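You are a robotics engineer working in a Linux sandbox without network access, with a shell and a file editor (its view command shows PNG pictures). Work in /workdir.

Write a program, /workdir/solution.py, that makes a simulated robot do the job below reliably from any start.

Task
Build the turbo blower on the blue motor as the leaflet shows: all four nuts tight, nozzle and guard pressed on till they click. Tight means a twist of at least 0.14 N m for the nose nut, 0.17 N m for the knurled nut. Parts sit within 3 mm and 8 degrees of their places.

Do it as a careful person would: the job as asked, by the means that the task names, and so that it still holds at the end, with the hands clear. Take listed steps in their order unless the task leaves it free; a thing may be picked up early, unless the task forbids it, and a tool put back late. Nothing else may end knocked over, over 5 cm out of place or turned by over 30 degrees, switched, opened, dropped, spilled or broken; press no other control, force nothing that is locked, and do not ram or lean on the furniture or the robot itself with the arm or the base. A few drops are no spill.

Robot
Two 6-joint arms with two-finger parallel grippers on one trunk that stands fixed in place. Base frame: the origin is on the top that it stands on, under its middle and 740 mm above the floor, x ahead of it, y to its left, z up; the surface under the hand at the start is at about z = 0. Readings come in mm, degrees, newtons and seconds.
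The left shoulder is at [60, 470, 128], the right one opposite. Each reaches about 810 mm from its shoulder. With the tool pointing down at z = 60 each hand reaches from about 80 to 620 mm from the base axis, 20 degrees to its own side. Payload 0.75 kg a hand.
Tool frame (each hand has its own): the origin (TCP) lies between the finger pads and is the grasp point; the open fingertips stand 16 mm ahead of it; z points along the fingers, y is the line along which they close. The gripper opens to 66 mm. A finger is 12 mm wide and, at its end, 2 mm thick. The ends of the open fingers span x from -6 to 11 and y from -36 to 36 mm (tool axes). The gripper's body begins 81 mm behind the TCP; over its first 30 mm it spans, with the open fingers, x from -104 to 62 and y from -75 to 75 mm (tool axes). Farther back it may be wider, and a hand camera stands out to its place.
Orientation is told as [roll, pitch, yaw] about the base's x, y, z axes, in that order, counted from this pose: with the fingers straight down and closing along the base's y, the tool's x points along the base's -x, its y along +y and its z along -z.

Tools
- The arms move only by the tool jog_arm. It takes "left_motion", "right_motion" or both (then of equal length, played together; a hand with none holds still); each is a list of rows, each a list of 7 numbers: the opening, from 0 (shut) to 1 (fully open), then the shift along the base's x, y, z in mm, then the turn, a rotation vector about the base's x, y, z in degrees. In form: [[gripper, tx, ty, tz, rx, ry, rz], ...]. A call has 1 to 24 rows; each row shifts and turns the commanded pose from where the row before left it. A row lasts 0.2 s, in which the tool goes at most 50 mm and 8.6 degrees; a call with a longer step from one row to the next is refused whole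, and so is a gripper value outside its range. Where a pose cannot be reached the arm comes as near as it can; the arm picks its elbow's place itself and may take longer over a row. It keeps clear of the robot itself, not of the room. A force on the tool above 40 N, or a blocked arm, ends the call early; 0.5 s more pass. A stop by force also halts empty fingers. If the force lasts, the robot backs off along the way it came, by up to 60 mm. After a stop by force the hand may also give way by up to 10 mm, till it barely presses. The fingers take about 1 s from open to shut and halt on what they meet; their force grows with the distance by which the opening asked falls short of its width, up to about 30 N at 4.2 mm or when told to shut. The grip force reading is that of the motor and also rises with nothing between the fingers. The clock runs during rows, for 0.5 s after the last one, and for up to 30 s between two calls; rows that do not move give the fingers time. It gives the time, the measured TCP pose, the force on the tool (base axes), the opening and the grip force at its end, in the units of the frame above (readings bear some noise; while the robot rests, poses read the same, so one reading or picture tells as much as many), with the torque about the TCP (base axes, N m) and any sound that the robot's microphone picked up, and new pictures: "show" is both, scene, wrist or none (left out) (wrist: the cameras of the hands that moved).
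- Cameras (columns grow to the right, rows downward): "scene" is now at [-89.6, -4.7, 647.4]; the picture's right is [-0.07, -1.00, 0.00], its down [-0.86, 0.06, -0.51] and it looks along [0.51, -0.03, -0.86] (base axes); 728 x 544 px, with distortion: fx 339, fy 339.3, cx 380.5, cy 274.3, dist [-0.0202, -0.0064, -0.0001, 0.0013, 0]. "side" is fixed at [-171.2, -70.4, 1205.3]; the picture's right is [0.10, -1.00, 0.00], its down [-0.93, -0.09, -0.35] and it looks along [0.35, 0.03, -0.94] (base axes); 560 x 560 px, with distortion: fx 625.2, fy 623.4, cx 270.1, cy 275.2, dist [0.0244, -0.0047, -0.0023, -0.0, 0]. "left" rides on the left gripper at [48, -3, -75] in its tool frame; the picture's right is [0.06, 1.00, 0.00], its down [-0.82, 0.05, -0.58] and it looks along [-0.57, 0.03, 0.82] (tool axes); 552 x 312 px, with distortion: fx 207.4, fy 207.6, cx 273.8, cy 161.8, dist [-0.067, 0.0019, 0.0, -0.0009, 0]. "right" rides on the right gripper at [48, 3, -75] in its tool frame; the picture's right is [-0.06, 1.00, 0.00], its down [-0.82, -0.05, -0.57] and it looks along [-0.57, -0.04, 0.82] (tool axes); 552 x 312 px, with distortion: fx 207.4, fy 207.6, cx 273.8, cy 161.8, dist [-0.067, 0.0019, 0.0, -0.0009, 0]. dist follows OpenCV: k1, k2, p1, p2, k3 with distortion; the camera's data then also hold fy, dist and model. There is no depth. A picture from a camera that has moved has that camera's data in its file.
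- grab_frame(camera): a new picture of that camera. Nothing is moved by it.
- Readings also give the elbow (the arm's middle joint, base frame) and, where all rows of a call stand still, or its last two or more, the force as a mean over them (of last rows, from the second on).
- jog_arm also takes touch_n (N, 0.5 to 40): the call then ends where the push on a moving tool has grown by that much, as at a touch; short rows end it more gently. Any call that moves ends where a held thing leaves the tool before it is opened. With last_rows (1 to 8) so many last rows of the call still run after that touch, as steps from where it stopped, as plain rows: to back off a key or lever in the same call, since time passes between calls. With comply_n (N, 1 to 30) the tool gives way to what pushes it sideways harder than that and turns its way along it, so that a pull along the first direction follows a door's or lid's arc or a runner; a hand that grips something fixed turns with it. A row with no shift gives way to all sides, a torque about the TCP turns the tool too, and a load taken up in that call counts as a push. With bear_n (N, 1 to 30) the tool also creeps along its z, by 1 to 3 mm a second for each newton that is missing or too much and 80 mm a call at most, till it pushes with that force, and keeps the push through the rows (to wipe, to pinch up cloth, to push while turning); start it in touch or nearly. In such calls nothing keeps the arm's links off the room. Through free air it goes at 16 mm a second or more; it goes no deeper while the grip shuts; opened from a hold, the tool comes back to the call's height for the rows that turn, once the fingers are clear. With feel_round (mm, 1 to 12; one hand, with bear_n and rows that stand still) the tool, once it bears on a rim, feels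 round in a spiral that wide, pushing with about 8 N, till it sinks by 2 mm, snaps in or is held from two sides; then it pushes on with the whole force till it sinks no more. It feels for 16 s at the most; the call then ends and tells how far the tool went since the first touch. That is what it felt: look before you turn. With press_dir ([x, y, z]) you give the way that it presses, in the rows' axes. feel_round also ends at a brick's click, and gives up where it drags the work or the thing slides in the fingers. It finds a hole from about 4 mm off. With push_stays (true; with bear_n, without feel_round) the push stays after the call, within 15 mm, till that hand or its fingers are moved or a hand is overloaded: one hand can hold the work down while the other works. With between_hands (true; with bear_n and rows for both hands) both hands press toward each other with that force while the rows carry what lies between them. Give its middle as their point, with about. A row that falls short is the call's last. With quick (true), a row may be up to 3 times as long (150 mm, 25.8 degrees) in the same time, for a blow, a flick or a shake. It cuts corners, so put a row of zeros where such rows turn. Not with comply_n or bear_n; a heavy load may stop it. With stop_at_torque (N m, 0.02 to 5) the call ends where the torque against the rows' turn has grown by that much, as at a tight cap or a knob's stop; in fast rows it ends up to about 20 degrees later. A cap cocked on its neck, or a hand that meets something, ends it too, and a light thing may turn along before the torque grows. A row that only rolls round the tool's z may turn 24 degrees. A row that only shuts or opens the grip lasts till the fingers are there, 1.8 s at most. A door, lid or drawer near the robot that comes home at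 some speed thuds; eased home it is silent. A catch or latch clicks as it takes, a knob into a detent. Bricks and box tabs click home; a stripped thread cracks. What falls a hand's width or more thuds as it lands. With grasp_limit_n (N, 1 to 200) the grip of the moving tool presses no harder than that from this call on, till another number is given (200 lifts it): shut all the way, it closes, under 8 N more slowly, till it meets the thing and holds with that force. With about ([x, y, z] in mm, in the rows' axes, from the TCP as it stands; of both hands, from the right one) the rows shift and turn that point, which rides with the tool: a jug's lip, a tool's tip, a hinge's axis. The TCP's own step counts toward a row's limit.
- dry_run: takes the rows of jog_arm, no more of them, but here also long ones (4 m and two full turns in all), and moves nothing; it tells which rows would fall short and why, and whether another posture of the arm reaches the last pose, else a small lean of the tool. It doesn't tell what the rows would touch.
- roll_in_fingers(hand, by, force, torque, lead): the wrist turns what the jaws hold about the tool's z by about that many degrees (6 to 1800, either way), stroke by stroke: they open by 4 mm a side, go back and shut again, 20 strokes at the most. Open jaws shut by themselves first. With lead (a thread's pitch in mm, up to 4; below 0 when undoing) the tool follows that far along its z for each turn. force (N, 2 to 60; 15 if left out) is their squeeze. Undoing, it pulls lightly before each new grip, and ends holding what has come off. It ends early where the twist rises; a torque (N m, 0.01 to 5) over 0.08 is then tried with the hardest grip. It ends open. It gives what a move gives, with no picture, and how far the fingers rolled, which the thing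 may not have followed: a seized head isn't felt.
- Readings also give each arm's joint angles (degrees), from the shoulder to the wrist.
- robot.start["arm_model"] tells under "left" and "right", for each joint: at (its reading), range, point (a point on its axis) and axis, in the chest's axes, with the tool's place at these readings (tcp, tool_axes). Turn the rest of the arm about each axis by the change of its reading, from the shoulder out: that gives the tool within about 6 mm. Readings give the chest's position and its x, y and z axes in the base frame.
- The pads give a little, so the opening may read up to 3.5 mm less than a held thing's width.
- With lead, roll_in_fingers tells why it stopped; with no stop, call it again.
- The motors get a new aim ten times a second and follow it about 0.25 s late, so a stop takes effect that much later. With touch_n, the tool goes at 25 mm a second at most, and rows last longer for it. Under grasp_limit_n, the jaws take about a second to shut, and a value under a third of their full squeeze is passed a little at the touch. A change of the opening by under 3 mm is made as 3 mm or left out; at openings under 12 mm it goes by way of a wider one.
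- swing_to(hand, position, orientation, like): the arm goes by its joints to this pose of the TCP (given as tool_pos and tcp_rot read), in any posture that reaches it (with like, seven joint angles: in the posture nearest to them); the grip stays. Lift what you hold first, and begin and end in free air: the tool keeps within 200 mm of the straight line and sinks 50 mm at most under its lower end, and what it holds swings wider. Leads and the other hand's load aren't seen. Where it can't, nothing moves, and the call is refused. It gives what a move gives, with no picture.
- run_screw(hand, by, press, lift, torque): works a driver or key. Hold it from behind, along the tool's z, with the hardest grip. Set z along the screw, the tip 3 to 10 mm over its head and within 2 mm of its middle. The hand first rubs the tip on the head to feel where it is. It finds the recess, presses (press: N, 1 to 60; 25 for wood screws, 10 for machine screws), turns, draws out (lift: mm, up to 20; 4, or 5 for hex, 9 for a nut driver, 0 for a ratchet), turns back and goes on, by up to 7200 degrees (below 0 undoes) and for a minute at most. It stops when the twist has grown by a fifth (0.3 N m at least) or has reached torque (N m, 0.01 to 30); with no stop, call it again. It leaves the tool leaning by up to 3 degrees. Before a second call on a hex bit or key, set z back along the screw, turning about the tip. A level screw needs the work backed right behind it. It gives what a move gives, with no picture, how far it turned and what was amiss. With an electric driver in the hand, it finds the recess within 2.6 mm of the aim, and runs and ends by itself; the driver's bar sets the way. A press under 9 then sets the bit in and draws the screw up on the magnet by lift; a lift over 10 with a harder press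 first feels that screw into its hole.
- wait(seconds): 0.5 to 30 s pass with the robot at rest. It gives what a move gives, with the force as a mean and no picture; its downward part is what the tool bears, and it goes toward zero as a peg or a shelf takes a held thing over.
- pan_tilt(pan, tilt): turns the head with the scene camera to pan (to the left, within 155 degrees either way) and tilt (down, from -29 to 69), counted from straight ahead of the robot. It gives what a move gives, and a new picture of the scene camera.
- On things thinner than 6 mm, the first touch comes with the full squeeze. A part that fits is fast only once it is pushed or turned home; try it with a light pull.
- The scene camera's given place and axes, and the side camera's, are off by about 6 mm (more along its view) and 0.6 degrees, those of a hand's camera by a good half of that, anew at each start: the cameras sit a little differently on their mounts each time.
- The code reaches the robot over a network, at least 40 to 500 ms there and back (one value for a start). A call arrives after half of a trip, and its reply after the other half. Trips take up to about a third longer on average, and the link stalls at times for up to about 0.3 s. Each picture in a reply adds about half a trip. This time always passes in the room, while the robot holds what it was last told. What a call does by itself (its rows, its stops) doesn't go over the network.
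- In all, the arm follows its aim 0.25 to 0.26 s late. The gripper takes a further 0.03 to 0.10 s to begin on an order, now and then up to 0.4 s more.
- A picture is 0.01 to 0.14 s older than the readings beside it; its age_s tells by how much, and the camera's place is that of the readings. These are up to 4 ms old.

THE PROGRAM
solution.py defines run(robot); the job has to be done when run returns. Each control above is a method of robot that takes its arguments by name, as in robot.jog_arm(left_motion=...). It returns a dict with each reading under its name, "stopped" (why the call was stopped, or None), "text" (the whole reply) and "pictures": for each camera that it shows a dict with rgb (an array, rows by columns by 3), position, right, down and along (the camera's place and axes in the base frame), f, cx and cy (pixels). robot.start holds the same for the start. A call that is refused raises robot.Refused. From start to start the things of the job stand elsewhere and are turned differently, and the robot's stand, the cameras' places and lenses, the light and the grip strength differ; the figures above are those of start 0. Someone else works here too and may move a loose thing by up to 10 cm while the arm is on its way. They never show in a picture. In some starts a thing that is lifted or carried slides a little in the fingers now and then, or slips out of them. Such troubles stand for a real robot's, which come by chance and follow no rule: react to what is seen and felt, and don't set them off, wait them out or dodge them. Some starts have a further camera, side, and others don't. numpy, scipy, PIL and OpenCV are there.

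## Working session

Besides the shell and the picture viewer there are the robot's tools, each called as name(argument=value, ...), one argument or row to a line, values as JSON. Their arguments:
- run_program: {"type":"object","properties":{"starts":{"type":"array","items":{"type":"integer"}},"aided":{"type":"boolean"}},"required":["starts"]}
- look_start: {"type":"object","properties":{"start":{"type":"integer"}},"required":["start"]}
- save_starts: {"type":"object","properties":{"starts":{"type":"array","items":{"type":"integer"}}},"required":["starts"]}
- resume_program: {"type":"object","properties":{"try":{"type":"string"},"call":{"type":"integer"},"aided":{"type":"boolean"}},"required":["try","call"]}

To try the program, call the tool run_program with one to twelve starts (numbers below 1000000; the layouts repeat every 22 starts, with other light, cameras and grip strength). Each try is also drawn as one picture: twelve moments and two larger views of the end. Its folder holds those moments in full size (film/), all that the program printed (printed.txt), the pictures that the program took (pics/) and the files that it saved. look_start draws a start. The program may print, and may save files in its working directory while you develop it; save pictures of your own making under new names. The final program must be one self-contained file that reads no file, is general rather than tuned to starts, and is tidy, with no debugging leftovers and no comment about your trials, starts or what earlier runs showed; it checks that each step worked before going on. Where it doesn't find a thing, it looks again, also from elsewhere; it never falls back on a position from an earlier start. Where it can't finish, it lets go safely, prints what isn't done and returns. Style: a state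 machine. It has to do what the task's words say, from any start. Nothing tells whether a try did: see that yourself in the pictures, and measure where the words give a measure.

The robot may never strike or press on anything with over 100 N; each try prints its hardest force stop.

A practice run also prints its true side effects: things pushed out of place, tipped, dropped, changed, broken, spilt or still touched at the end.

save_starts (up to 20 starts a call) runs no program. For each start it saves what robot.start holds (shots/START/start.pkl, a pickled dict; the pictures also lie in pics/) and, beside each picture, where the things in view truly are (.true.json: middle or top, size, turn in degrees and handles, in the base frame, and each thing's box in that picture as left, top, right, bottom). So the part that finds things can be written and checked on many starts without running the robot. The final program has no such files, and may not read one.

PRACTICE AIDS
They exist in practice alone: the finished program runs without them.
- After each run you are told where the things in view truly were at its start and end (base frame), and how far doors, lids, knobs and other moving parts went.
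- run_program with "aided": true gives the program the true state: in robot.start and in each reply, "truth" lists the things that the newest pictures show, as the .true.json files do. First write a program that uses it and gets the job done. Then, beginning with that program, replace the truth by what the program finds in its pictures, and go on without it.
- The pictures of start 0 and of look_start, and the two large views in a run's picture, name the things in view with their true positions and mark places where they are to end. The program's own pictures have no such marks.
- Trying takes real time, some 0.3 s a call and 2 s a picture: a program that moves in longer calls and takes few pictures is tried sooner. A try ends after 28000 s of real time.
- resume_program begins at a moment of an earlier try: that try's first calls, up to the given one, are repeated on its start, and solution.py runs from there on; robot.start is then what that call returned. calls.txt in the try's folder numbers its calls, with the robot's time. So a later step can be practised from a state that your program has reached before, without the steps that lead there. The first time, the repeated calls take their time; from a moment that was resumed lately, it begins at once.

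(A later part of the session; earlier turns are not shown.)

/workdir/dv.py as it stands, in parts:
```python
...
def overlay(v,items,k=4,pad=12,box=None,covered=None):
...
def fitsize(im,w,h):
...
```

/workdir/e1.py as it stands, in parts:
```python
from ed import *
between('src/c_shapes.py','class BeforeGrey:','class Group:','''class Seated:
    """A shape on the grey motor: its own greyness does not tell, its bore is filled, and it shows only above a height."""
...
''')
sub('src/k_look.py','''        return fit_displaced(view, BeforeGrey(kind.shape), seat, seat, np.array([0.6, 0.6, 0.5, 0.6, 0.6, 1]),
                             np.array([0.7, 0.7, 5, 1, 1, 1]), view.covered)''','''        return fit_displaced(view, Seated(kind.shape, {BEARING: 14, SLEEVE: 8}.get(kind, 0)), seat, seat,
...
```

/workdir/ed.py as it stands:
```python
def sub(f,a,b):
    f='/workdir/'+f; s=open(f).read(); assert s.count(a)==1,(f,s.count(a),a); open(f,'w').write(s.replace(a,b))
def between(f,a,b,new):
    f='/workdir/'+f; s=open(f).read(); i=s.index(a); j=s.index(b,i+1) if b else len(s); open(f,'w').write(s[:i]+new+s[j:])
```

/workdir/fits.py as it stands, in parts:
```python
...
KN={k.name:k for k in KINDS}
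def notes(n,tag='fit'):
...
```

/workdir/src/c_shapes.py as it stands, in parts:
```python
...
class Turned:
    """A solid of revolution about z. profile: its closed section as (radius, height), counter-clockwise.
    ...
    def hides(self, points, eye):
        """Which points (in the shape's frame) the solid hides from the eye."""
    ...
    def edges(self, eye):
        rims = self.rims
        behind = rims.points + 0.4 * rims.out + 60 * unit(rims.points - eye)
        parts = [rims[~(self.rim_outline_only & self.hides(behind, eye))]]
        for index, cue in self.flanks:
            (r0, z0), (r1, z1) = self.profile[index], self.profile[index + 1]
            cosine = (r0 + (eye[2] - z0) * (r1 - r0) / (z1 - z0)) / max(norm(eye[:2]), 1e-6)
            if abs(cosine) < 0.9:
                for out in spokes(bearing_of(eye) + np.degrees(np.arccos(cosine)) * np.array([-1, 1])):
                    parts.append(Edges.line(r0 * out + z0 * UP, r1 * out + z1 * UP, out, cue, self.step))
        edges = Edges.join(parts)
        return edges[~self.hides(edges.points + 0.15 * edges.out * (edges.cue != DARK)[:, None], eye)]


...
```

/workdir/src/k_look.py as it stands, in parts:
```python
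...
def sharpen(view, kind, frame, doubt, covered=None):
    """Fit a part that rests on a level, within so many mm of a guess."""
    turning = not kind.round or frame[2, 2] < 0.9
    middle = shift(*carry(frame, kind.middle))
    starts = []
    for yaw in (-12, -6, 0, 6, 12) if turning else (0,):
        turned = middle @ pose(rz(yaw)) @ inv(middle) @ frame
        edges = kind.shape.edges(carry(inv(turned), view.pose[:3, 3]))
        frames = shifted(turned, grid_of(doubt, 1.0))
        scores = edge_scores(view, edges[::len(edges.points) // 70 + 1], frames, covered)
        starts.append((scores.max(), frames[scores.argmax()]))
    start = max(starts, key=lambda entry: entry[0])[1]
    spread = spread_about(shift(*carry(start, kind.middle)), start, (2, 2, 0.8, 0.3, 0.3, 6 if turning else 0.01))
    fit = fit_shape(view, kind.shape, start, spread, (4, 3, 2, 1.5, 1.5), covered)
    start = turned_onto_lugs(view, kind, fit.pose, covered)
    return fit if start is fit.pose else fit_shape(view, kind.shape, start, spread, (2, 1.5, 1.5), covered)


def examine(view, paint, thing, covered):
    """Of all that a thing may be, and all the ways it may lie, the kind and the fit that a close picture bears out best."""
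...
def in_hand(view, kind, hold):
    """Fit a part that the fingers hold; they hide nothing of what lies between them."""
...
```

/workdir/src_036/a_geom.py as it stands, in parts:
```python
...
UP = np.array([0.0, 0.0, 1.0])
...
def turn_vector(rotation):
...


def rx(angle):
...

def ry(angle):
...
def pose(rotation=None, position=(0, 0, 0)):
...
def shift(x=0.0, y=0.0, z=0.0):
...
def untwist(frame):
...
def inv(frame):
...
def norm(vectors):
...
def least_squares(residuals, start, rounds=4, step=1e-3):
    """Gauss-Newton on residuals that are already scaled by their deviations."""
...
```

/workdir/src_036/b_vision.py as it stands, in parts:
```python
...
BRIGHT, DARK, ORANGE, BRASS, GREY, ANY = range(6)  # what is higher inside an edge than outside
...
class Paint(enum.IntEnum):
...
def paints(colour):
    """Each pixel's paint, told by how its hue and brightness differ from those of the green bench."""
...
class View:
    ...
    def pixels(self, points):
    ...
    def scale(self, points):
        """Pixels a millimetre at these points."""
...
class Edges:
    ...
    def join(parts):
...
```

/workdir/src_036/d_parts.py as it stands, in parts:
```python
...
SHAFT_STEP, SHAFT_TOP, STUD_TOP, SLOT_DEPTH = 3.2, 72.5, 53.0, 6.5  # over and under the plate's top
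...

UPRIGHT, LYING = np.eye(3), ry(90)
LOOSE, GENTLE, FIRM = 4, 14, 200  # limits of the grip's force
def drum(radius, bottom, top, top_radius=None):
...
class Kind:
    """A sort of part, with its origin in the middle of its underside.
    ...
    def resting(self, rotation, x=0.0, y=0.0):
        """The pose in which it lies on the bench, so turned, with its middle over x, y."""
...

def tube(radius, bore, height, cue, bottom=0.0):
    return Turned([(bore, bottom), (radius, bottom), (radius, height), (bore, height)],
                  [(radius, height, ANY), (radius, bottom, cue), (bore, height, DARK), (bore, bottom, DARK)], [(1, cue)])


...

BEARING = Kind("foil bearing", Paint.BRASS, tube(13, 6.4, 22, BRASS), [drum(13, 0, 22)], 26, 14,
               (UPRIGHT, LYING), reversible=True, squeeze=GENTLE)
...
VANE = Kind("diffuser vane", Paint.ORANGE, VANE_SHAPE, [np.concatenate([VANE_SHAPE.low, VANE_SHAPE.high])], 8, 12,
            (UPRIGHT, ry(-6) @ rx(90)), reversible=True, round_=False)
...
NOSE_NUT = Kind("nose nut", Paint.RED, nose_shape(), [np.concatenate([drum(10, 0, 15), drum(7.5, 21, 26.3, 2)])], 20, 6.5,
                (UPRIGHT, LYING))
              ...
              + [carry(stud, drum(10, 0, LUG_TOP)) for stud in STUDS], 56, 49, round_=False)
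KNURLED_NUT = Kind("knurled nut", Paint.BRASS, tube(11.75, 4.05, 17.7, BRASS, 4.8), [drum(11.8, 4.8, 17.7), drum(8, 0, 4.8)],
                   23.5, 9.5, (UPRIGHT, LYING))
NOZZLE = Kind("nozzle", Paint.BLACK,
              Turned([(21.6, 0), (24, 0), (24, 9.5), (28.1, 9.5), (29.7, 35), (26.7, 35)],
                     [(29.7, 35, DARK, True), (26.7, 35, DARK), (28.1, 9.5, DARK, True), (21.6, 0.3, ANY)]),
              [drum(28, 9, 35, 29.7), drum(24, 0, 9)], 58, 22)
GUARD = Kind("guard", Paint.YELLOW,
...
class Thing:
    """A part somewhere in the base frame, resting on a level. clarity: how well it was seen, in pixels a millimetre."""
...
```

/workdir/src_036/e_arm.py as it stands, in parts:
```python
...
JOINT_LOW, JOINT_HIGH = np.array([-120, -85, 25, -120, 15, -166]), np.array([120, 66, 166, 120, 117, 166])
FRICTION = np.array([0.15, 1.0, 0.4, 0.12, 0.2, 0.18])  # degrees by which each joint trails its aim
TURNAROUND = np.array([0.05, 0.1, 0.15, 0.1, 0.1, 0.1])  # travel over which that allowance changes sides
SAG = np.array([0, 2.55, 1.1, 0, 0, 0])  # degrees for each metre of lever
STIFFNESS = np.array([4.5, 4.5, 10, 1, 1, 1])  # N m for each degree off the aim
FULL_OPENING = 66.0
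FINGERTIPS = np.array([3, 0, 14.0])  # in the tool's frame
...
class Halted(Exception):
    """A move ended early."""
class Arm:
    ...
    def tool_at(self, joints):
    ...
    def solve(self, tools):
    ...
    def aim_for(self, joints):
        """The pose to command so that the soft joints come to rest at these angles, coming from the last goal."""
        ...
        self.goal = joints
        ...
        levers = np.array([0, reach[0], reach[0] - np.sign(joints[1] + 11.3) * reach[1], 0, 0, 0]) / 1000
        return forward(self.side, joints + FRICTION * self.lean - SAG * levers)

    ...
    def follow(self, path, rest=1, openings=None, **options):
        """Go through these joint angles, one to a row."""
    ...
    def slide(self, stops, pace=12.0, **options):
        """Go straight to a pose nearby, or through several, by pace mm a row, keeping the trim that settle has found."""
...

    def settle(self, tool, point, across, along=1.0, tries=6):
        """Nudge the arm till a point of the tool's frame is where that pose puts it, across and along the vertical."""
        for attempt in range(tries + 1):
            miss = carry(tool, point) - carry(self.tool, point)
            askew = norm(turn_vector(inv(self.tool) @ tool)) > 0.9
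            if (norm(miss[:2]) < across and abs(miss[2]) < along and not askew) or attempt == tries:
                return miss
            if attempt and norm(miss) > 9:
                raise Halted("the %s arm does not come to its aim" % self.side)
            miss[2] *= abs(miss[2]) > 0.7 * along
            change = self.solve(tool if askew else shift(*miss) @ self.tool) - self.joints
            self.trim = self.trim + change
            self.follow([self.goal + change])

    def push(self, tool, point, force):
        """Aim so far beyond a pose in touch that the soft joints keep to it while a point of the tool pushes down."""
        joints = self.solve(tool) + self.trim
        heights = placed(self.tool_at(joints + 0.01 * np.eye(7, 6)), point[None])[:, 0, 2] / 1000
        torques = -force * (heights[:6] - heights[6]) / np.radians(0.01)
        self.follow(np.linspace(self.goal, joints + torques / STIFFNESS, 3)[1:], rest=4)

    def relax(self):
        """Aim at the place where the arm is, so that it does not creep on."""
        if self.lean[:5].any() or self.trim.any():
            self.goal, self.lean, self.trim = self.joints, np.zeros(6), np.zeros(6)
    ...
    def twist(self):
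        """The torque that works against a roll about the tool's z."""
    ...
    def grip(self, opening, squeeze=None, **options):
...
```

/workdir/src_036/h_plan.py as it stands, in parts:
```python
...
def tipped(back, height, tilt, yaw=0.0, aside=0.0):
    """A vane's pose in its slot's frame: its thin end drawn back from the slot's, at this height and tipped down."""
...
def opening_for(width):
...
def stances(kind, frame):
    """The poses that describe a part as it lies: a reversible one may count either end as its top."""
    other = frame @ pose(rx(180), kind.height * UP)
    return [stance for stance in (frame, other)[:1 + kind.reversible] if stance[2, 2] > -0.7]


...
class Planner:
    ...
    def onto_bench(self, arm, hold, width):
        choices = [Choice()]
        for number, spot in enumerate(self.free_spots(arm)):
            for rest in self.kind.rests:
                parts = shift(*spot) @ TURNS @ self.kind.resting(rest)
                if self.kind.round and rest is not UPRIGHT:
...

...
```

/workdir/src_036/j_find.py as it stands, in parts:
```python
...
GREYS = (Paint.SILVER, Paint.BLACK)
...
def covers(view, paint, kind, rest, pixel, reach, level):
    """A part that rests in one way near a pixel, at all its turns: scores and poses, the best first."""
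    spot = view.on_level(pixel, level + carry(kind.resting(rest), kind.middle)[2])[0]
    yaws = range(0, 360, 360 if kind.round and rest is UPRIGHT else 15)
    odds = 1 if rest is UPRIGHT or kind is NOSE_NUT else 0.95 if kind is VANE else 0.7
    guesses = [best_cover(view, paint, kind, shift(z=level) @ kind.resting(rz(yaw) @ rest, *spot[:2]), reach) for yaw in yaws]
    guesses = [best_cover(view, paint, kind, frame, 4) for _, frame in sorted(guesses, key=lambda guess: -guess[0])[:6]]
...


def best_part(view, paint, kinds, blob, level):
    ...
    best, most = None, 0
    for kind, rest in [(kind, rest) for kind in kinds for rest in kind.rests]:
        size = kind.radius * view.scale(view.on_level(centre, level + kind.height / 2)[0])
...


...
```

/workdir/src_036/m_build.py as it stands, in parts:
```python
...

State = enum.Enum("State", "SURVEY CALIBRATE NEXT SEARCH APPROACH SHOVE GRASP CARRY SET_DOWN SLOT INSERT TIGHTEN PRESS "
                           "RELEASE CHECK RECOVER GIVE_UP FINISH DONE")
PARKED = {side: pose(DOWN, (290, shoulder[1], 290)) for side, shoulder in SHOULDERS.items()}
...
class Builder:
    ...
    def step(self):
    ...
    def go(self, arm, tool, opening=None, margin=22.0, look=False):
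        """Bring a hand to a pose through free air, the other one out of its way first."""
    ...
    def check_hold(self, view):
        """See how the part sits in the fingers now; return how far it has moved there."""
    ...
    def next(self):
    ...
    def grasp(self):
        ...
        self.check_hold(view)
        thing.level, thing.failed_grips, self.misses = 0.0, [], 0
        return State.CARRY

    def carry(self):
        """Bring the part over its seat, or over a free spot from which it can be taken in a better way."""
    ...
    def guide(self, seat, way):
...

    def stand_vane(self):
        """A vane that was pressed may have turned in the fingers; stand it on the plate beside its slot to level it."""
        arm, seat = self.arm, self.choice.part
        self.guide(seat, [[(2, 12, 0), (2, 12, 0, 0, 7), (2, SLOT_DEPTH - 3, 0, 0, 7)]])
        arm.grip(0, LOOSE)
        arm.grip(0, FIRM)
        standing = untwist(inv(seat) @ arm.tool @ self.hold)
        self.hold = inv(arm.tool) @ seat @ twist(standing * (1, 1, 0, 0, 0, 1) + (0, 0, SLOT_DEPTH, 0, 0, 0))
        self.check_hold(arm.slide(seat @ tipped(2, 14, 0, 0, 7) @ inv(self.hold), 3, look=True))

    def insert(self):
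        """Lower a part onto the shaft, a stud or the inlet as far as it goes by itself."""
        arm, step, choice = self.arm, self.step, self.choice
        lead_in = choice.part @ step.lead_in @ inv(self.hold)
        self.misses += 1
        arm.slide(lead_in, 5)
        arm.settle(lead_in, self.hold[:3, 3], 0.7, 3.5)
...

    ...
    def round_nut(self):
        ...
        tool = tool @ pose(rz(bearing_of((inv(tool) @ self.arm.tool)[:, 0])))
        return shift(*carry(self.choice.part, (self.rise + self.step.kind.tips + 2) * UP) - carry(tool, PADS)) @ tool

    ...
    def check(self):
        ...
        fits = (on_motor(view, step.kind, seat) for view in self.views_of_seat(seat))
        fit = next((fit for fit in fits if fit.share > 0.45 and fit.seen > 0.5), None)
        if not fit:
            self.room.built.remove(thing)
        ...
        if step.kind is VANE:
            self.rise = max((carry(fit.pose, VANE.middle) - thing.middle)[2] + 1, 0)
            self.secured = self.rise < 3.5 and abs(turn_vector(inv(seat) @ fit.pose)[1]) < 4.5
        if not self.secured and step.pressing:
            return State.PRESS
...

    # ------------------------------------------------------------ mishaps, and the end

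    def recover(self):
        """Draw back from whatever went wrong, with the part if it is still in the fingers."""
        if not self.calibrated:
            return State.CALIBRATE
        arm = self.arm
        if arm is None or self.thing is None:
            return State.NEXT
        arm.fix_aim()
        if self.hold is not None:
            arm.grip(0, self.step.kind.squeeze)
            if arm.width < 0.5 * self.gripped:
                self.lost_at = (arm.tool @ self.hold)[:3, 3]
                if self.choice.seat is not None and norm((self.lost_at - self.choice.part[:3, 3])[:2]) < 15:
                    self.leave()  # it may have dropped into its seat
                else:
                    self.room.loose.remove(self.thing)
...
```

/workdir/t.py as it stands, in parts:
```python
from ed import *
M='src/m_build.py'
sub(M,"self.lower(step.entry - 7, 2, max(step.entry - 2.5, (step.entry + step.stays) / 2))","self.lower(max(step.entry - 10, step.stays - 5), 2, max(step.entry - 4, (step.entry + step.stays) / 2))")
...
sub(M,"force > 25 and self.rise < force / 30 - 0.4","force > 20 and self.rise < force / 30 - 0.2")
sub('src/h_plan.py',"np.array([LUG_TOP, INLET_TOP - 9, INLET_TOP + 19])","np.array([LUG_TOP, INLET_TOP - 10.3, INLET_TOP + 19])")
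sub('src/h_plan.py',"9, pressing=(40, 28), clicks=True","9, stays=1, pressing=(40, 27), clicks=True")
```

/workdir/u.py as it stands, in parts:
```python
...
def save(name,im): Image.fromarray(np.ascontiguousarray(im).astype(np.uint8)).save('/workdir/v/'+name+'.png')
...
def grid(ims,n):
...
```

```bash
cd /workdir; cat > e2.py <<'E'
from ed import *
f='src/e_arm.py'
sub(f,'''FRICTION = np.array([0.15, 1.0, 0.4, 0.12, 0.2, 0.18])  # degrees by which each joint trails its aim
TURNAROUND = np.array([0.05, 0.1, 0.15, 0.1, 0.1, 0.1])  # travel over which that allowance changes sides
SAG = np.array([0, 2.55, 1.1, 0, 0, 0])  # degrees for each metre of lever
''','''FRICTION = np.array([0.12, 0.5, 0.4, 0.1, 0.2, 0.16])  # degrees by which each joint trails its aim
TURNAROUND = np.array([0.05, 0.1, 0.15, 0.1, 0.1, 0.1])  # travel over which that allowance changes sides
LOAD_FRICTION, SAG = np.array([(0, 1.15, 0, 0, 0, 0), (0, 2.72, 1.2, 0, 0, 0)])  # degrees for each metre of lever
''')
sub(f,"joints + FRICTION * self.lean - SAG * levers)","joints + (FRICTION + LOAD_FRICTION * levers) * self.lean - SAG * levers)")
between(f,'    def settle(','    def push(','''    def settle(self, tool, point, across, along=1.0, tries=6):
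        """Nudge the arm till a point of the tool's frame is where that pose puts it, across and along the vertical."""
        for attempt in range(tries + 1):
            miss = carry(tool, point) - carry(self.tool, point)
            askew = norm(turn_vector(inv(self.tool) @ tool)) > 1.4
            if (norm(miss[:2]) < across and abs(miss[2]) < along and not askew) or attempt == tries:
                return miss
            if attempt and norm(miss) > 12:
                raise Halted("the %s arm does not come to its aim" % self.side)
            miss[2] *= abs(miss[2]) > 0.7 * along
            change = self.sparing_the_shoulder(tool if askew else shift(*miss) @ self.tool, point)
            if norm(turn_vector(inv(self.tool_at(self.joints + change)) @ tool)) > 1.2:
                change = self.solve(tool) - self.joints
            self.trim = self.trim + change
            self.follow([self.goal + change])

    def sparing_the_shoulder(self, tool, point):
        """How the other joints can bring a point of the tool to its place, at the price of a slight lean; the shoulder sticks."""
        def errors(change):
            reached = self.tool_at(self.joints + np.insert(change, 1, 0))
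            return np.r_[5 * carry(reached - tool, point), turn_vector(inv(reached) @ tool)]
        return np.insert(least_squares(errors, np.zeros(5), 2), 1, 0)

''')
f='src/m_build.py'
sub(f,'''CARRY SET_DOWN SLOT INSERT TIGHTEN PRESS "
                           "RELEASE CHECK RECOVER''','''CARRY SET_DOWN SLOT INSERT TIGHTEN PRESS "
                           "RELEASE CHECK UNSEAT RECOVER''')
between(f,'    def stand_vane(','    def insert(','''    def stand_vane(self):
        """A vane that was pressed may have turned in the fingers; let it stand on the plate beside its slot and take it anew."""
        arm, seat = self.arm, self.choice.part
        self.guide(seat, [[(2, 13, 0), (2, 13, 0, 0, 8)]])
        standing = seat @ tipped(2, SLOT_DEPTH, 0, 0, 8) @ inv(self.hold)
        arm.slide(standing, 2.5)
        arm.grip(self.width + 6)
        arm.settle(standing, FINGERTIPS, 2.5, 1.5, tries=3)
        arm.grip(0, FIRM)
        place = untwist(inv(seat) @ arm.tool @ self.hold) * (1, 1, 0, 0, 0, 1) + (0, 0, SLOT_DEPTH, 0, 0, 0)
        holds = [inv(arm.tool) @ seat @ twist(place) @ shift(back) for back in (0, -2, -4, 2)]
        view = arm.slide(seat @ tipped(2, 15, 0, 0, 8) @ inv(holds[0]), 3, look=True)
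        self.hold = max(holds, key=lambda hold: in_hand(view, VANE, hold).share)
        self.check_hold(view)

''')
sub(f,"(self.rise + self.step.kind.tips + 2) * UP)","(self.rise + self.step.kind.tips) * UP)")
sub(f,"        thing.level, thing.failed_grips, self.misses = 0.0, [], 0\n","        thing.level, thing.failed_grips, self.misses, self.lost_at = 0.0, [], 0, None\n")
sub(f,"""        fit = next((fit for fit in fits if fit.share > 0.45 and fit.seen > 0.5), None)
""","""        least = 0.4 if self.lost_at is None or step.kind.paint not in GREYS else 0.68  # a grey part may be mistaken
        fit = next((fit for fit in fits if fit.share > least and fit.seen > 0.5), None)
""")
sub(f,"""            self.rise = max((carry(fit.pose, VANE.middle) - thing.middle)[2] + 1, 0)
            self.secured = self.rise < 3.5 and abs(turn_vector(inv(seat) @ fit.pose)[1]) < 4.5
""","""            pressed, tilt = self.secured, abs(turn_vector(inv(seat) @ fit.pose)[1])
            self.rise = max((carry(fit.pose, VANE.middle) - thing.middle)[2] + 1, 0)
            self.secured = self.rise < 3.5 and tilt < 4.5
            if not self.secured and (pressed or tilt > 11 or self.rise > 5.5):
                return State.UNSEAT
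""")
sub(f,"""    # ------------------------------------------------------------ mishaps, and the end
""","""    # ------------------------------------------------------------ mishaps, and the end

    def unseat(self):
        \"\"\"Take a vane that is wedged in its slot out again.\"\"\"
        arm, choice = self.choice.arm, self.choice
        self.arm, tool = arm, shift(z=self.rise - 1) @ choice.tool
        self.go(arm, shift(z=28) @ tool, opening_for(self.width), margin=12)
        for height in (17, 0):
            arm.slide(shift(z=height) @ tool, 6)
            arm.settle(shift(z=height) @ tool, FINGERTIPS, 1.8, 2 + height / 8, tries=3)
        arm.grip(0, FIRM)
        self.room.built.remove(self.thing)
        self.room.loose.append(self.thing)
        self.hold = inv(choice.tool) @ choice.part
        self.stand_vane()
        return State.SLOT
""")
f='src/d_parts.py'
sub(f,"UPRIGHT, LYING = np.eye(3), ry(90)","UPRIGHT, LYING, INVERTED = np.eye(3), ry(90), rx(180)")
sub(f,"23.5, 9.5, (UPRIGHT, LYING))","23.5, 9.5, (UPRIGHT, LYING, INVERTED))")
sub(f,"[drum(28, 9, 35, 29.7), drum(24, 0, 9)], 58, 22)","[drum(28, 9, 35, 29.7), drum(24, 0, 9)], 58, 22, (UPRIGHT, LYING, INVERTED))")
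f='src/j_find.py'
sub(f,"360 if kind.round and rest is UPRIGHT else 15)","360 if kind.round and rest is not LYING else 15)")
sub(f,"0.95 if kind is VANE else 0.7\n","0.95 if kind is VANE else 0.7 if rest is LYING else 0.9\n")
sub(f,"for kind in kinds for rest in kind.rests]","for kind in kinds for rest in kind.rests[:2]]")
sub('src/k_look.py',"turning = not kind.round or frame[2, 2] < 0.9","turning = not kind.round or abs(frame[2, 2]) < 0.9")
sub('src/h_plan.py',"""    other = frame @ pose(rx(180), kind.height * UP)
    return [stance for stance in (frame, other)[:1 + kind.reversible] if stance[2, 2] > -0.7]""","""    other = frame @ pose(INVERTED, kind.height * UP)
    return [stance for stance in (frame, other) if stance[2, 2] > -0.7] if kind.reversible else [frame]""")
sub('src/h_plan.py',"            for rest in self.kind.rests:\n","            for rest in self.kind.rests[:2]:\n")
E
python e2.py; grep -n "\.upright" src/*; cat > ex.py <<'E'
from fits import *
import collections
# examine with all rests: scores by rest for logged knurled nuts and nozzles
for r in (0,3,4,5,7,9,11,12):
    for k in notes('36_%d'%r):
        if k['fn']!='examine' or k['kind'] not in('knurled nut','nozzle'): continue
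        v=k['v']; kind=KN[k['kind']]; paint=paints(v.colour); paint[v.covered>0]=Paint.HIDDEN; mid=carry(k['pose'],kind.middle); out=[]
        for rest in kind.rests:
            s,fr=covers(v,paint,kind,rest,v.pixels(mid),15,0)[0]; out.append((s,sharpen(v,kind,fr,3,v.covered).share))
        m=max(o[0] for o in out); print(r,k['n'],kind.name[:4],' '.join('%.2f+%.2f'%(s/m,sh) for s,sh in out),end=' || ')
    print()
E
python ex.py
```

```text
src/d_parts.py:117:        return self.kind is VANE and not self.upright
0 472 knur 1.00+0.91 0.67+0.24 0.88+0.79 || 0 552 knur 1.00+0.88 0.68+0.20 0.86+0.78 || 0 620 knur 1.00+0.83 0.64+0.26 0.85+0.89 || 0 712 nozz 1.00+0.92 0.63+0.42 0.79+0.34 || 
3 430 knur 1.00+0.87 0.70+0.29 0.92+0.64 || 3 495 knur 1.00+0.89 0.69+0.30 0.91+0.71 || 3 510 knur 1.00+0.81 0.71+0.21 0.92+0.33 || 3 576 knur 1.00+0.83 0.69+0.28 0.91+0.64 || 3 593 knur 1.00+0.79 0.69+0.25 0.89+0.55 || 3 659 nozz 1.00+0.93 0.62+0.31 0.74+0.29 || 3 674 nozz 1.00+0.81 0.64+0.35 0.80+0.32 || 
4 424 knur 1.00+0.85 0.67+0.33 0.85+0.77 || 4 487 knur 1.00+0.94 0.62+0.36 0.84+0.90 || 4 560 knur 1.00+0.77 0.67+0.24 0.87+0.65 || 4 573 knur 1.00+0.84 0.66+0.31 0.87+0.84 || 4 659 nozz 2.13+0.04 1.00+0.06 1.61+0.05 || 4 661 nozz 1.00+0.74 0.58+0.29 0.77+0.50 || 
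5 611 knur 1.00+0.85 0.68+0.38 0.89+0.69 || 5 623 knur 1.00+0.89 0.58+0.17 0.85+0.26 || 5 637 knur 1.00+0.90 0.65+0.31 0.87+0.79 || 5 697 knur 1.00+0.47 0.80+0.74 0.91+0.36 || 5 698 knur 1.00+0.46 0.76+0.86 0.91+0.44 || 5 712 knur 1.00+0.79 0.63+0.35 0.85+0.80 || 5 819 knur 1.00+0.78 0.66+0.22 0.86+0.41 || 5 835 knur 1.00+0.64 0.65+0.36 0.90+0.80 || 5 856 knur 1.00+0.61 0.70+0.34 0.94+0.60 || 5 877 knur 1.00+0.55 0.67+0.32 0.91+0.80 || 
7 466 knur 1.00+0.87 0.67+0.30 0.90+0.86 || 7 530 knur 1.00+0.82 0.68+0.25 0.88+0.76 || 7 596 knur 1.00+0.82 0.65+0.25 0.85+0.61 || 7 608 knur 1.00+0.89 0.66+0.32 0.89+0.89 || 7 677 nozz 1.00+0.93 0.61+0.27 0.75+0.29 || 7 694 nozz 1.00+0.95 0.62+0.41 0.77+0.33 || 
9 441 knur 1.00+0.83 0.67+0.29 0.88+0.81 || 9 511 knur 1.00+0.89 0.67+0.24 0.87+0.81 || 9 524 knur 1.00+0.80 0.67+0.24 0.86+0.78 || 9 596 knur 1.00+0.89 0.70+0.41 0.86+0.68 || 9 608 knur 1.00+0.83 0.66+0.30 0.87+0.78 || 9 681 nozz 1.00+0.81 0.63+0.34 0.79+0.31 || 9 693 nozz 1.00+0.86 0.65+0.34 0.81+0.37 || 
11 439 knur 1.00+0.87 0.67+0.35 0.87+0.73 || 11 520 knur 1.00+0.93 0.68+0.38 0.88+0.74 || 11 535 knur 1.00+0.84 0.66+0.30 0.87+0.72 || 11 598 knur 1.00+0.87 0.66+0.37 0.87+0.82 || 11 662 nozz 1.00+0.79 0.66+0.44 0.82+0.36 || 11 681 nozz 1.00+0.80 0.63+0.33 0.79+0.42 || 
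12 427 knur 1.00+0.87 0.67+0.30 0.88+0.72 || 12 497 knur 1.00+0.91 0.67+0.26 0.87+0.74 || 12 577 knur 1.00+0.88 0.64+0.34 0.87+0.82 || 12 600 knur 1.00+0.93 0.69+0.41 0.90+0.78 || 12 669 nozz 1.00+0.92 0.59+0.34 0.74+0.36 || 
```

```bash
cd /workdir; cat > e3.py <<'E'
from ed import *
f='src/d_parts.py'
sub(f,'''KNURLED_NUT = Kind("knurled nut", Paint.BRASS, tube(11.75, 4.05, 17.7, BRASS, 4.8), [drum(11.8, 4.8, 17.7), drum(8, 0, 4.8)],
                   23.5, 9.5, (UPRIGHT, LYING, INVERTED))''','''KNURLED_NUT = Kind("knurled nut", Paint.BRASS,
                   Turned([(4.05, 0), (8, 0), (8, 4.8), (11.75, 4.8), (11.75, 17.7), (4.05, 17.7)],
                          [(11.75, 17.7, ANY), (11.75, 4.8, BRASS), (8, 0, ANY), (4.05, 17.7, DARK), (4.05, 0, DARK)], [(3, BRASS)]),
                   [drum(11.8, 4.8, 17.7), drum(8, 0, 4.8)], 23.5, 9.5, (UPRIGHT, LYING, INVERTED))''')
sub(f,'''def tube(radius, bore, height, cue, bottom=0.0):
    return Turned([(bore, bottom), (radius, bottom), (radius, height), (bore, height)],
                  [(radius, height, ANY), (radius, bottom, cue), (bore, height, DARK), (bore, bottom, DARK)], [(1, cue)])''','''def tube(radius, bore, height, cue):
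    return Turned([(bore, 0), (radius, 0), (radius, height), (bore, height)],
                  [(radius, height, ANY), (radius, 0, cue), (bore, height, DARK), (bore, 0, DARK)], [(1, cue)])''')
E
python e3.py; cat > ex2.py <<'E'
from fits import *
ims=[]
for k in notes('36_5'):
    if k['kind']!='knurled nut' or k['n'] not in(611,697,698,712,835,836,856,857,877,878): continue
    v=k['v']; kind=KN[k['kind']]; paint=paints(v.colour); paint[v.covered>0]=Paint.HIDDEN; mid=carry(k['pose'],kind.middle); mid[2]=9
    for rest in (UPRIGHT,LYING if k['n'] in(697,698) else INVERTED):
        s,fr=covers(v,paint,kind,rest,v.pixels(mid),15,0)[0]; f=sharpen(v,kind,fr,3,v.covered)
        im=fitsize(overlay(v,[(kind.shape,f.pose)],6,6),300,300); cv2.putText(im,'%d %.2f z%.1f'%(k['n'],f.share,carry(f.pose,kind.middle)[2]),(0,14),0,.5,(255,255,255)); ims.append(im)
save('a',grid(ims,6))
E
python ex2.py
```

```text
(no output)
```

View /workdir/v/a.png

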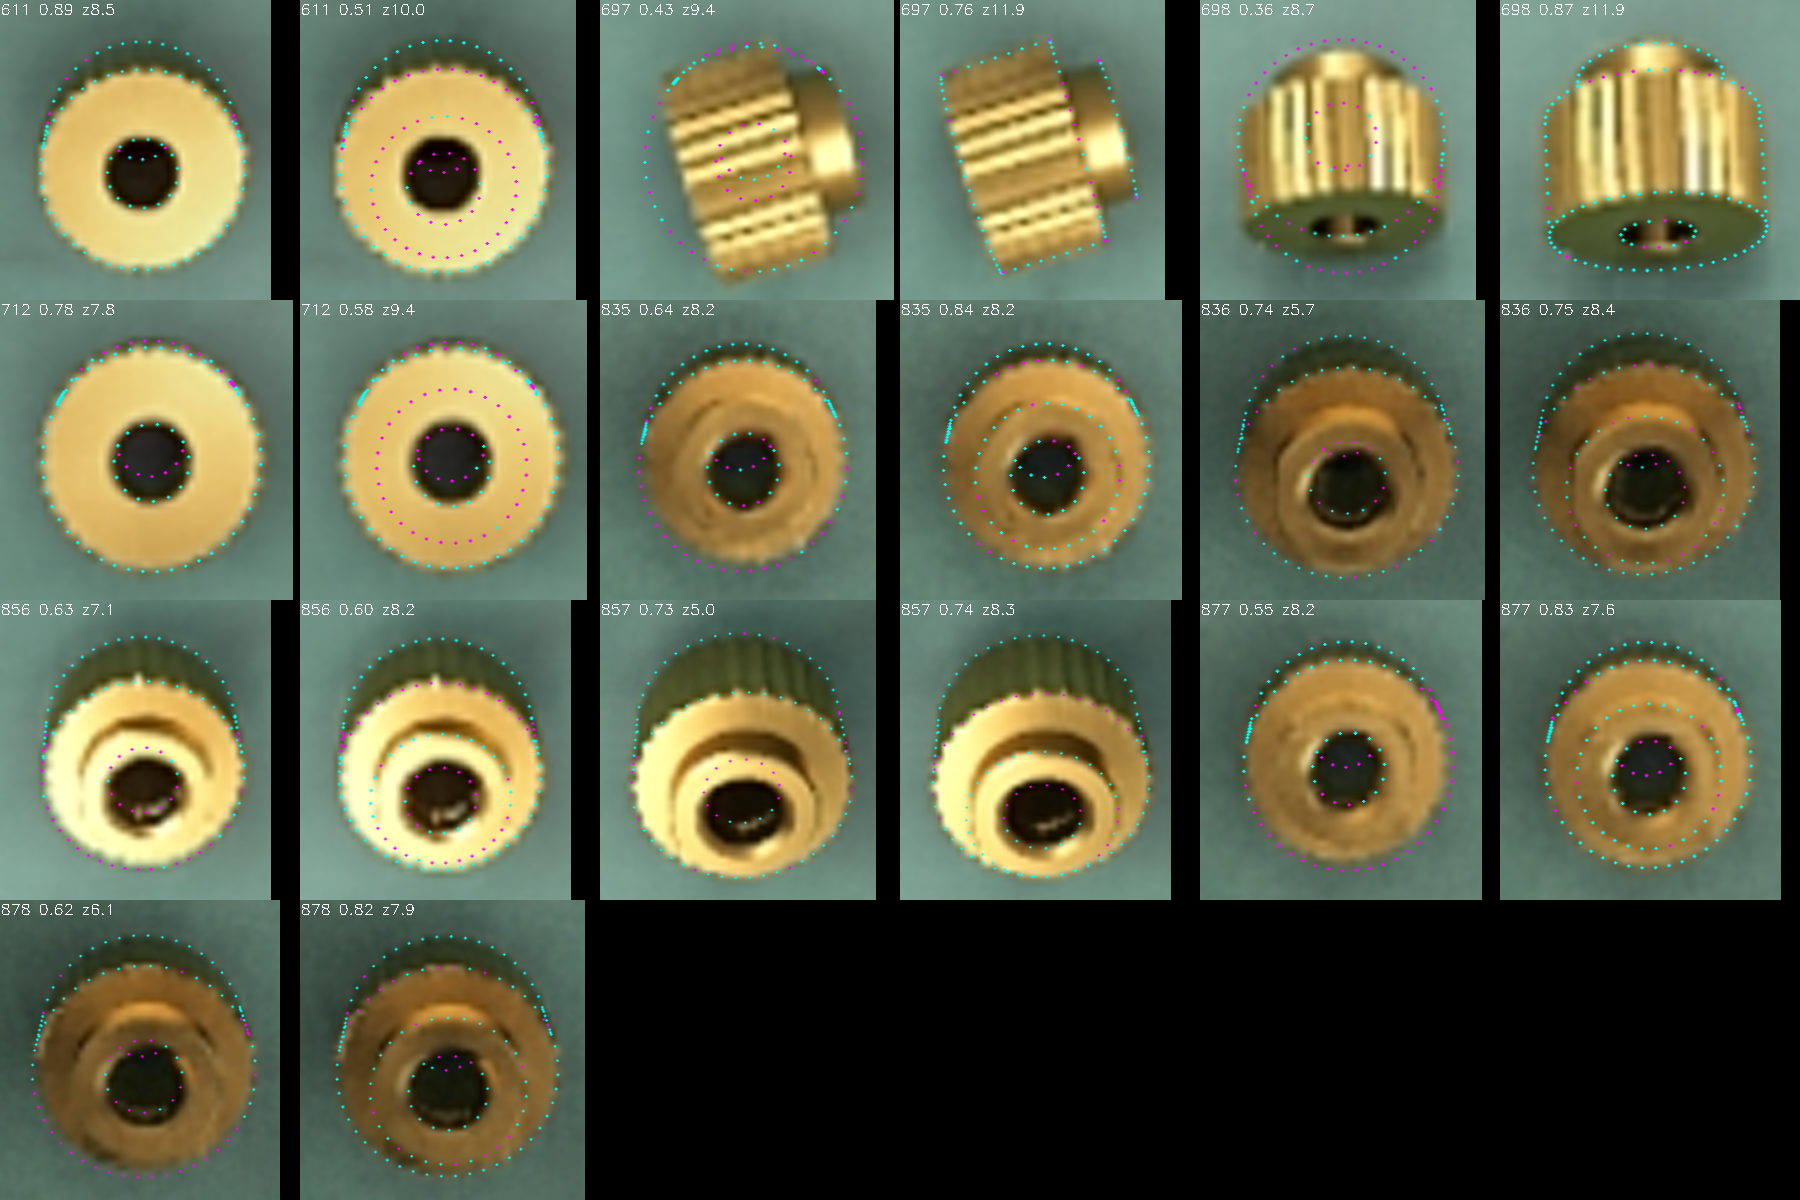

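```bash
cd /workdir; cat > e4.py <<'E'
from ed import *
sub('src/d_parts.py',"(11.75, 4.8, BRASS), (8, 0, ANY)","(11.75, 4.8, ANY), (8, 0, ANY)")
sub('src/j_find.py',"    odds = 1 if rest is UPRIGHT or kind is NOSE_NUT else 0.95 if kind is VANE else 0.7 if rest is LYING else 0.9\n","    odds = 1 if rest is UPRIGHT or kind is NOSE_NUT else 0.7 if rest is LYING else 0.95 if kind is VANE else 0.98\n")
E
python e4.py; cat > ex.py <<'E'
from fits import *
import collections
M=[]
for r in (0,3,4,5,7,9,11,12):
    for k in notes('36_%d'%r):
        if k['fn']!='examine' or k['kind'] not in('knurled nut',): continue
        v=k['v']; kind=KN[k['kind']]; paint=paints(v.colour); paint[v.covered>0]=Paint.HIDDEN; mid=carry(k['pose'],kind.middle); out=[]
        for rest in kind.rests:
            s,fr=covers(v,paint,kind,rest,v.pixels(mid),15,0)[0]; out.append((s,sharpen(v,kind,fr,3,v.covered).share))
        m=max(o[0] for o in out); t=[s/m+sh for s,sh in out]; M.append((round(float(t[2]-t[0]),2),round(float(t[1]-t[0]),2),r,k['n']))
print(sorted(M)[::-1][:14])
E
python ex.py
```

```text
[(0.3, -0.42, 5, 877), (0.2, -0.59, 5, 835), (0.12, -0.47, 5, 856), (0.09, 0.3, 5, 698), (-0.03, -0.23, 5, 697), (-0.23, -0.71, 7, 530), (-0.27, -0.76, 5, 819), (-0.28, -0.82, 12, 577), (-0.29, -0.77, 3, 593), (-0.29, -0.81, 3, 510), (-0.29, -0.85, 5, 712), (-0.29, -0.86, 7, 466), (-0.3, -0.74, 3, 576), (-0.3, -0.79, 3, 495)]
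```

```bash
cd /workdir; cat > e5.py <<'E'
from ed import *
sub('src/j_find.py',"    odds = 1 if rest is UPRIGHT or kind is NOSE_NUT else 0.7 if rest is LYING else 0.95 if kind is VANE else 0.98\n","""    odds = 1 if rest is UPRIGHT or kind is NOSE_NUT else 0.95 if rest is not LYING or view.scale(spot) > 1.3 else 0.7
""")
E
python e5.py; cat > ex3.py <<'E'
from fits import *
import collections
n=0
for r in (0,1,3,4,5,6,7,9,10,11,12):
    for k in notes('36_%d'%r):
        if k['fn']!='examine' or k['share']<.42 or k['kind'] not in('knurled nut','foil bearing','spacer sleeve','nozzle'): continue
        v=k['v']; kind=KN[k['kind']]; paint=paints(v.colour); paint[v.covered>0]=Paint.HIDDEN
        t=Thing(kind,kind.resting(UPRIGHT,*carry(k['pose'],kind.middle)[:2])); t.clarity=.5
        kk,f=examine(v,paint,t,v.covered); n+=1
        if kk is not kind or abs(f.pose[2,2]-k['pose'][2,2])>.3 or f.share<.55: print(r,k['n'],kind.name,'%.1f %.2f'%(k['pose'][2,2],k['share']),'->',kk.name,'%.1f %.2f'%(f.pose[2,2],f.share))
print(n)
E
python ex3.py
```

```text
0 36 foil bearing 1.0 0.43 -> foil bearing 1.0 0.54
1 39 foil bearing 1.0 0.53 -> foil bearing 1.0 0.54
5 835 knurled nut 1.0 0.65 -> knurled nut -1.0 0.87
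5 856 knurled nut 1.0 0.62 -> knurled nut -1.0 0.74
5 877 knurled nut 1.0 0.55 -> knurled nut -1.0 0.86
6 47 foil bearing 1.0 0.54 -> foil bearing 1.0 0.54
11 35 foil bearing 1.0 0.53 -> foil bearing 1.0 0.53
78
```

```bash
cd /workdir; python fits.py 36_0,36_1,36_6,36_11,36_3,36_4 bearing 30 48; grep -h 'examine foil' runs/036_start{0,1,6,11}/trace.txt | cut -c1-200
```

```text
   examine foil bearing share 0.43 n 40 seen 1.00 [-0.6 -0.4 -1.1  0.1 -0.  -0. ]  at [422.8  80.1   9.9] TRUE c[425.  78.  11.] z[ 0. 22.] yaw -8 tilt 0
   examine foil bearing share 0.53 n 50 seen 1.00 [-0.6  0.1 -0.6  0.   0.  -0. ]  at [300.6 198.9  10.4] TRUE c[300. 197.  11.] z[ 0. 22.] yaw -122 tilt 0
   examine foil bearing share 0.77 n 103 seen 1.00 [-0.7 -0.3 -1.5  0.1 -0.2  0. ]  at [253.2 277.6   9.5] TRUE c[249. 278.  11.] z[ 0. 22.] yaw -38 tilt 0
   examine foil bearing share 0.54 n 73 seen 1.00 [ 0.3 -0.3 -2.3 -0.1 -0.2 -0. ]  at [119.4 -15.7   8.7] TRUE c[117. -17.  11.] z[ 0. 22.] yaw -22 tilt 0
   examine foil bearing share 0.53 n 70 seen 1.00 [-0.3 -0.2 -0.7 -0.  -0.1 -0. ]  at [248.6 450.1  10.3] TRUE c[250. 452.  11.] z[ 0. 22.] yaw 117 tilt 0
```

View /workdir/v/a.png

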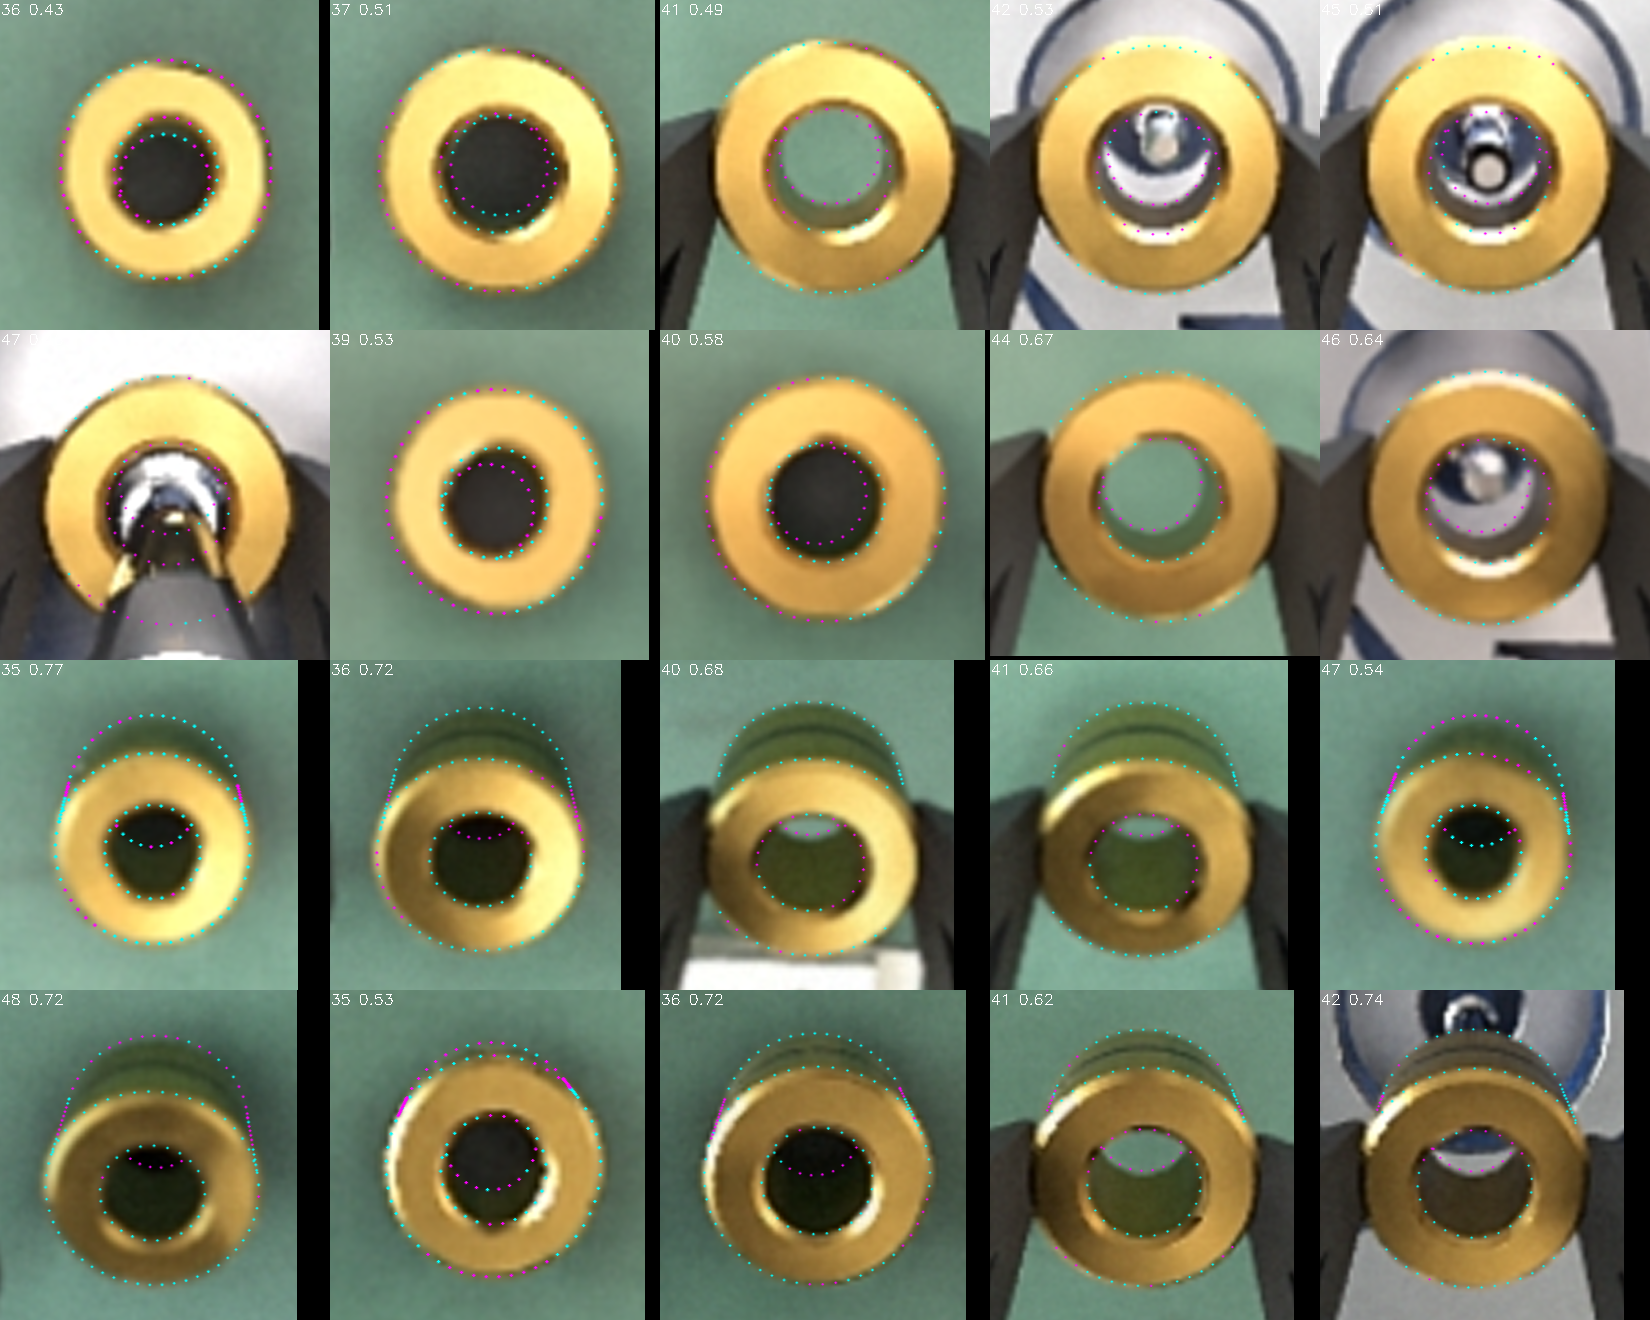

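```bash
cd /workdir; cat > e6.py <<'E'
from ed import *
sub('src/c_shapes.py','''        parts = [rims[~(self.rim_outline_only & self.hides(behind, eye))]]
''','''        heights = rims.points[:, 2]
        down_the_bore = (norm(rims.points[:, :2]) < 6.8) & ((eye[2] - heights) * (heights - self.profile[:, 1].mean()) < 0)
        parts = [rims[~(self.rim_outline_only & self.hides(behind, eye) | down_the_bore)]]
''')
E
python e6.py; cat > bm.py <<'E'
from fits import *
K=[k for r in (0,1,3,4,5,6,7,8,9,10,11,12) for k in notes('36_%d'%r) if k['kind']=='foil bearing' and k['fn'] in('examine','sharpen')]
for R,b in((13,6.4),(12.8,6.4),(12.6,6.4),(12.8,6.6),(12.6,6.6),(12.6,6.2)):
    BEARING.shape=tube(R,b,22,BRASS); o=[]
    for k in K:
        T=k['pose'].copy(); T[2,3]=0; T[:3,:3]=np.eye(3); f=sharpen(k['v'],BEARING,T,3,k['v'].covered); o.append((f.share,f.pose[2,3]))
    o=np.array(o); print(R,b,o.mean(0).round(2),np.sort(o[:,0])[:4].round(2))
for name in ('spacer sleeve','thrust collar','knurled nut','nose nut','impeller','diffuser vane','guard','nozzle','scroll casing'):
    K=[k for r in (0,3,4,5,7,9,11,12) for k in notes('36_%d'%r) if k['kind']==name and k['fn'] in('examine',) and k['share']>.2]; kind=KN[name]
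    o=np.array([(f.share,(f.pose@kind.points.T[[0,1,2,2]]*0)[0,0]+carry(f.pose,kind.points)[:,2].min()) for k in K for f in [sharpen(k['v'],kind,k['pose'],2,k['v'].covered)]])
    print(name,len(o),o.mean(0).round(2),np.sort(o[:,0])[:5].round(2))
E
python bm.py
```

```text
13 6.4 [ 0.7  -1.66] [0.5  0.54 0.54 0.59]
12.8 6.4 [ 0.74 -1.1 ] [0.63 0.63 0.63 0.65]
12.6 6.4 [ 0.75 -0.56] [0.59 0.59 0.61 0.69]
12.8 6.6 [ 0.7  -1.04] [0.27 0.56 0.63 0.63]
12.6 6.6 [ 0.72 -0.53] [0.56 0.6  0.61 0.61]
12.6 6.2 [ 0.76 -0.47] [0.6  0.62 0.7  0.71]
spacer sleeve 9 [ 0.9  -0.94] [0.84 0.86 0.89 0.9  0.91]
thrust collar 8 [0.84 0.14] [0.75 0.79 0.81 0.85 0.85]
knurled nut 39 [ 0.89 -1.11] [0.59 0.74 0.8  0.81 0.82]
nose nut 20 [ 0.94 -0.98] [0.69 0.76 0.86 0.88 0.93]
impeller 8 [ 0.85 -0.68] [0.77 0.79 0.85 0.85 0.86]
diffuser vane 82 [ 0.82 -0.79] [0.35 0.39 0.5  0.54 0.57]
guard 11 [0.86 1.57] [0.78 0.81 0.82 0.84 0.85]
nozzle 11 [ 0.86 -2.  ] [0.75 0.79 0.81 0.81 0.82]
scroll casing 11 [ 0.89 -1.42] [0.85 0.86 0.87 0.87 0.89]
```

```bash
cd /workdir; python - <<'E'
from ed import *
sub('src/d_parts.py',"tube(13, 6.4, 22, BRASS)","tube(12.7, 6.3, 22, BRASS)")
E
cat devexp.py; ls runs/036_start1/ck_0231* ; python build.py from=36_1:231 until=10
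```

```text
class Dev(Builder):
    def stop(s): return len(s.steps)<=CFG.get('until',-1) or s.state.name in CFG.get('stop','').split(',')
runs/036_start1/ck_0231_CHECK.pkl
/workdir/runs/036_start1/ck_0231_CHECK.pkl
```

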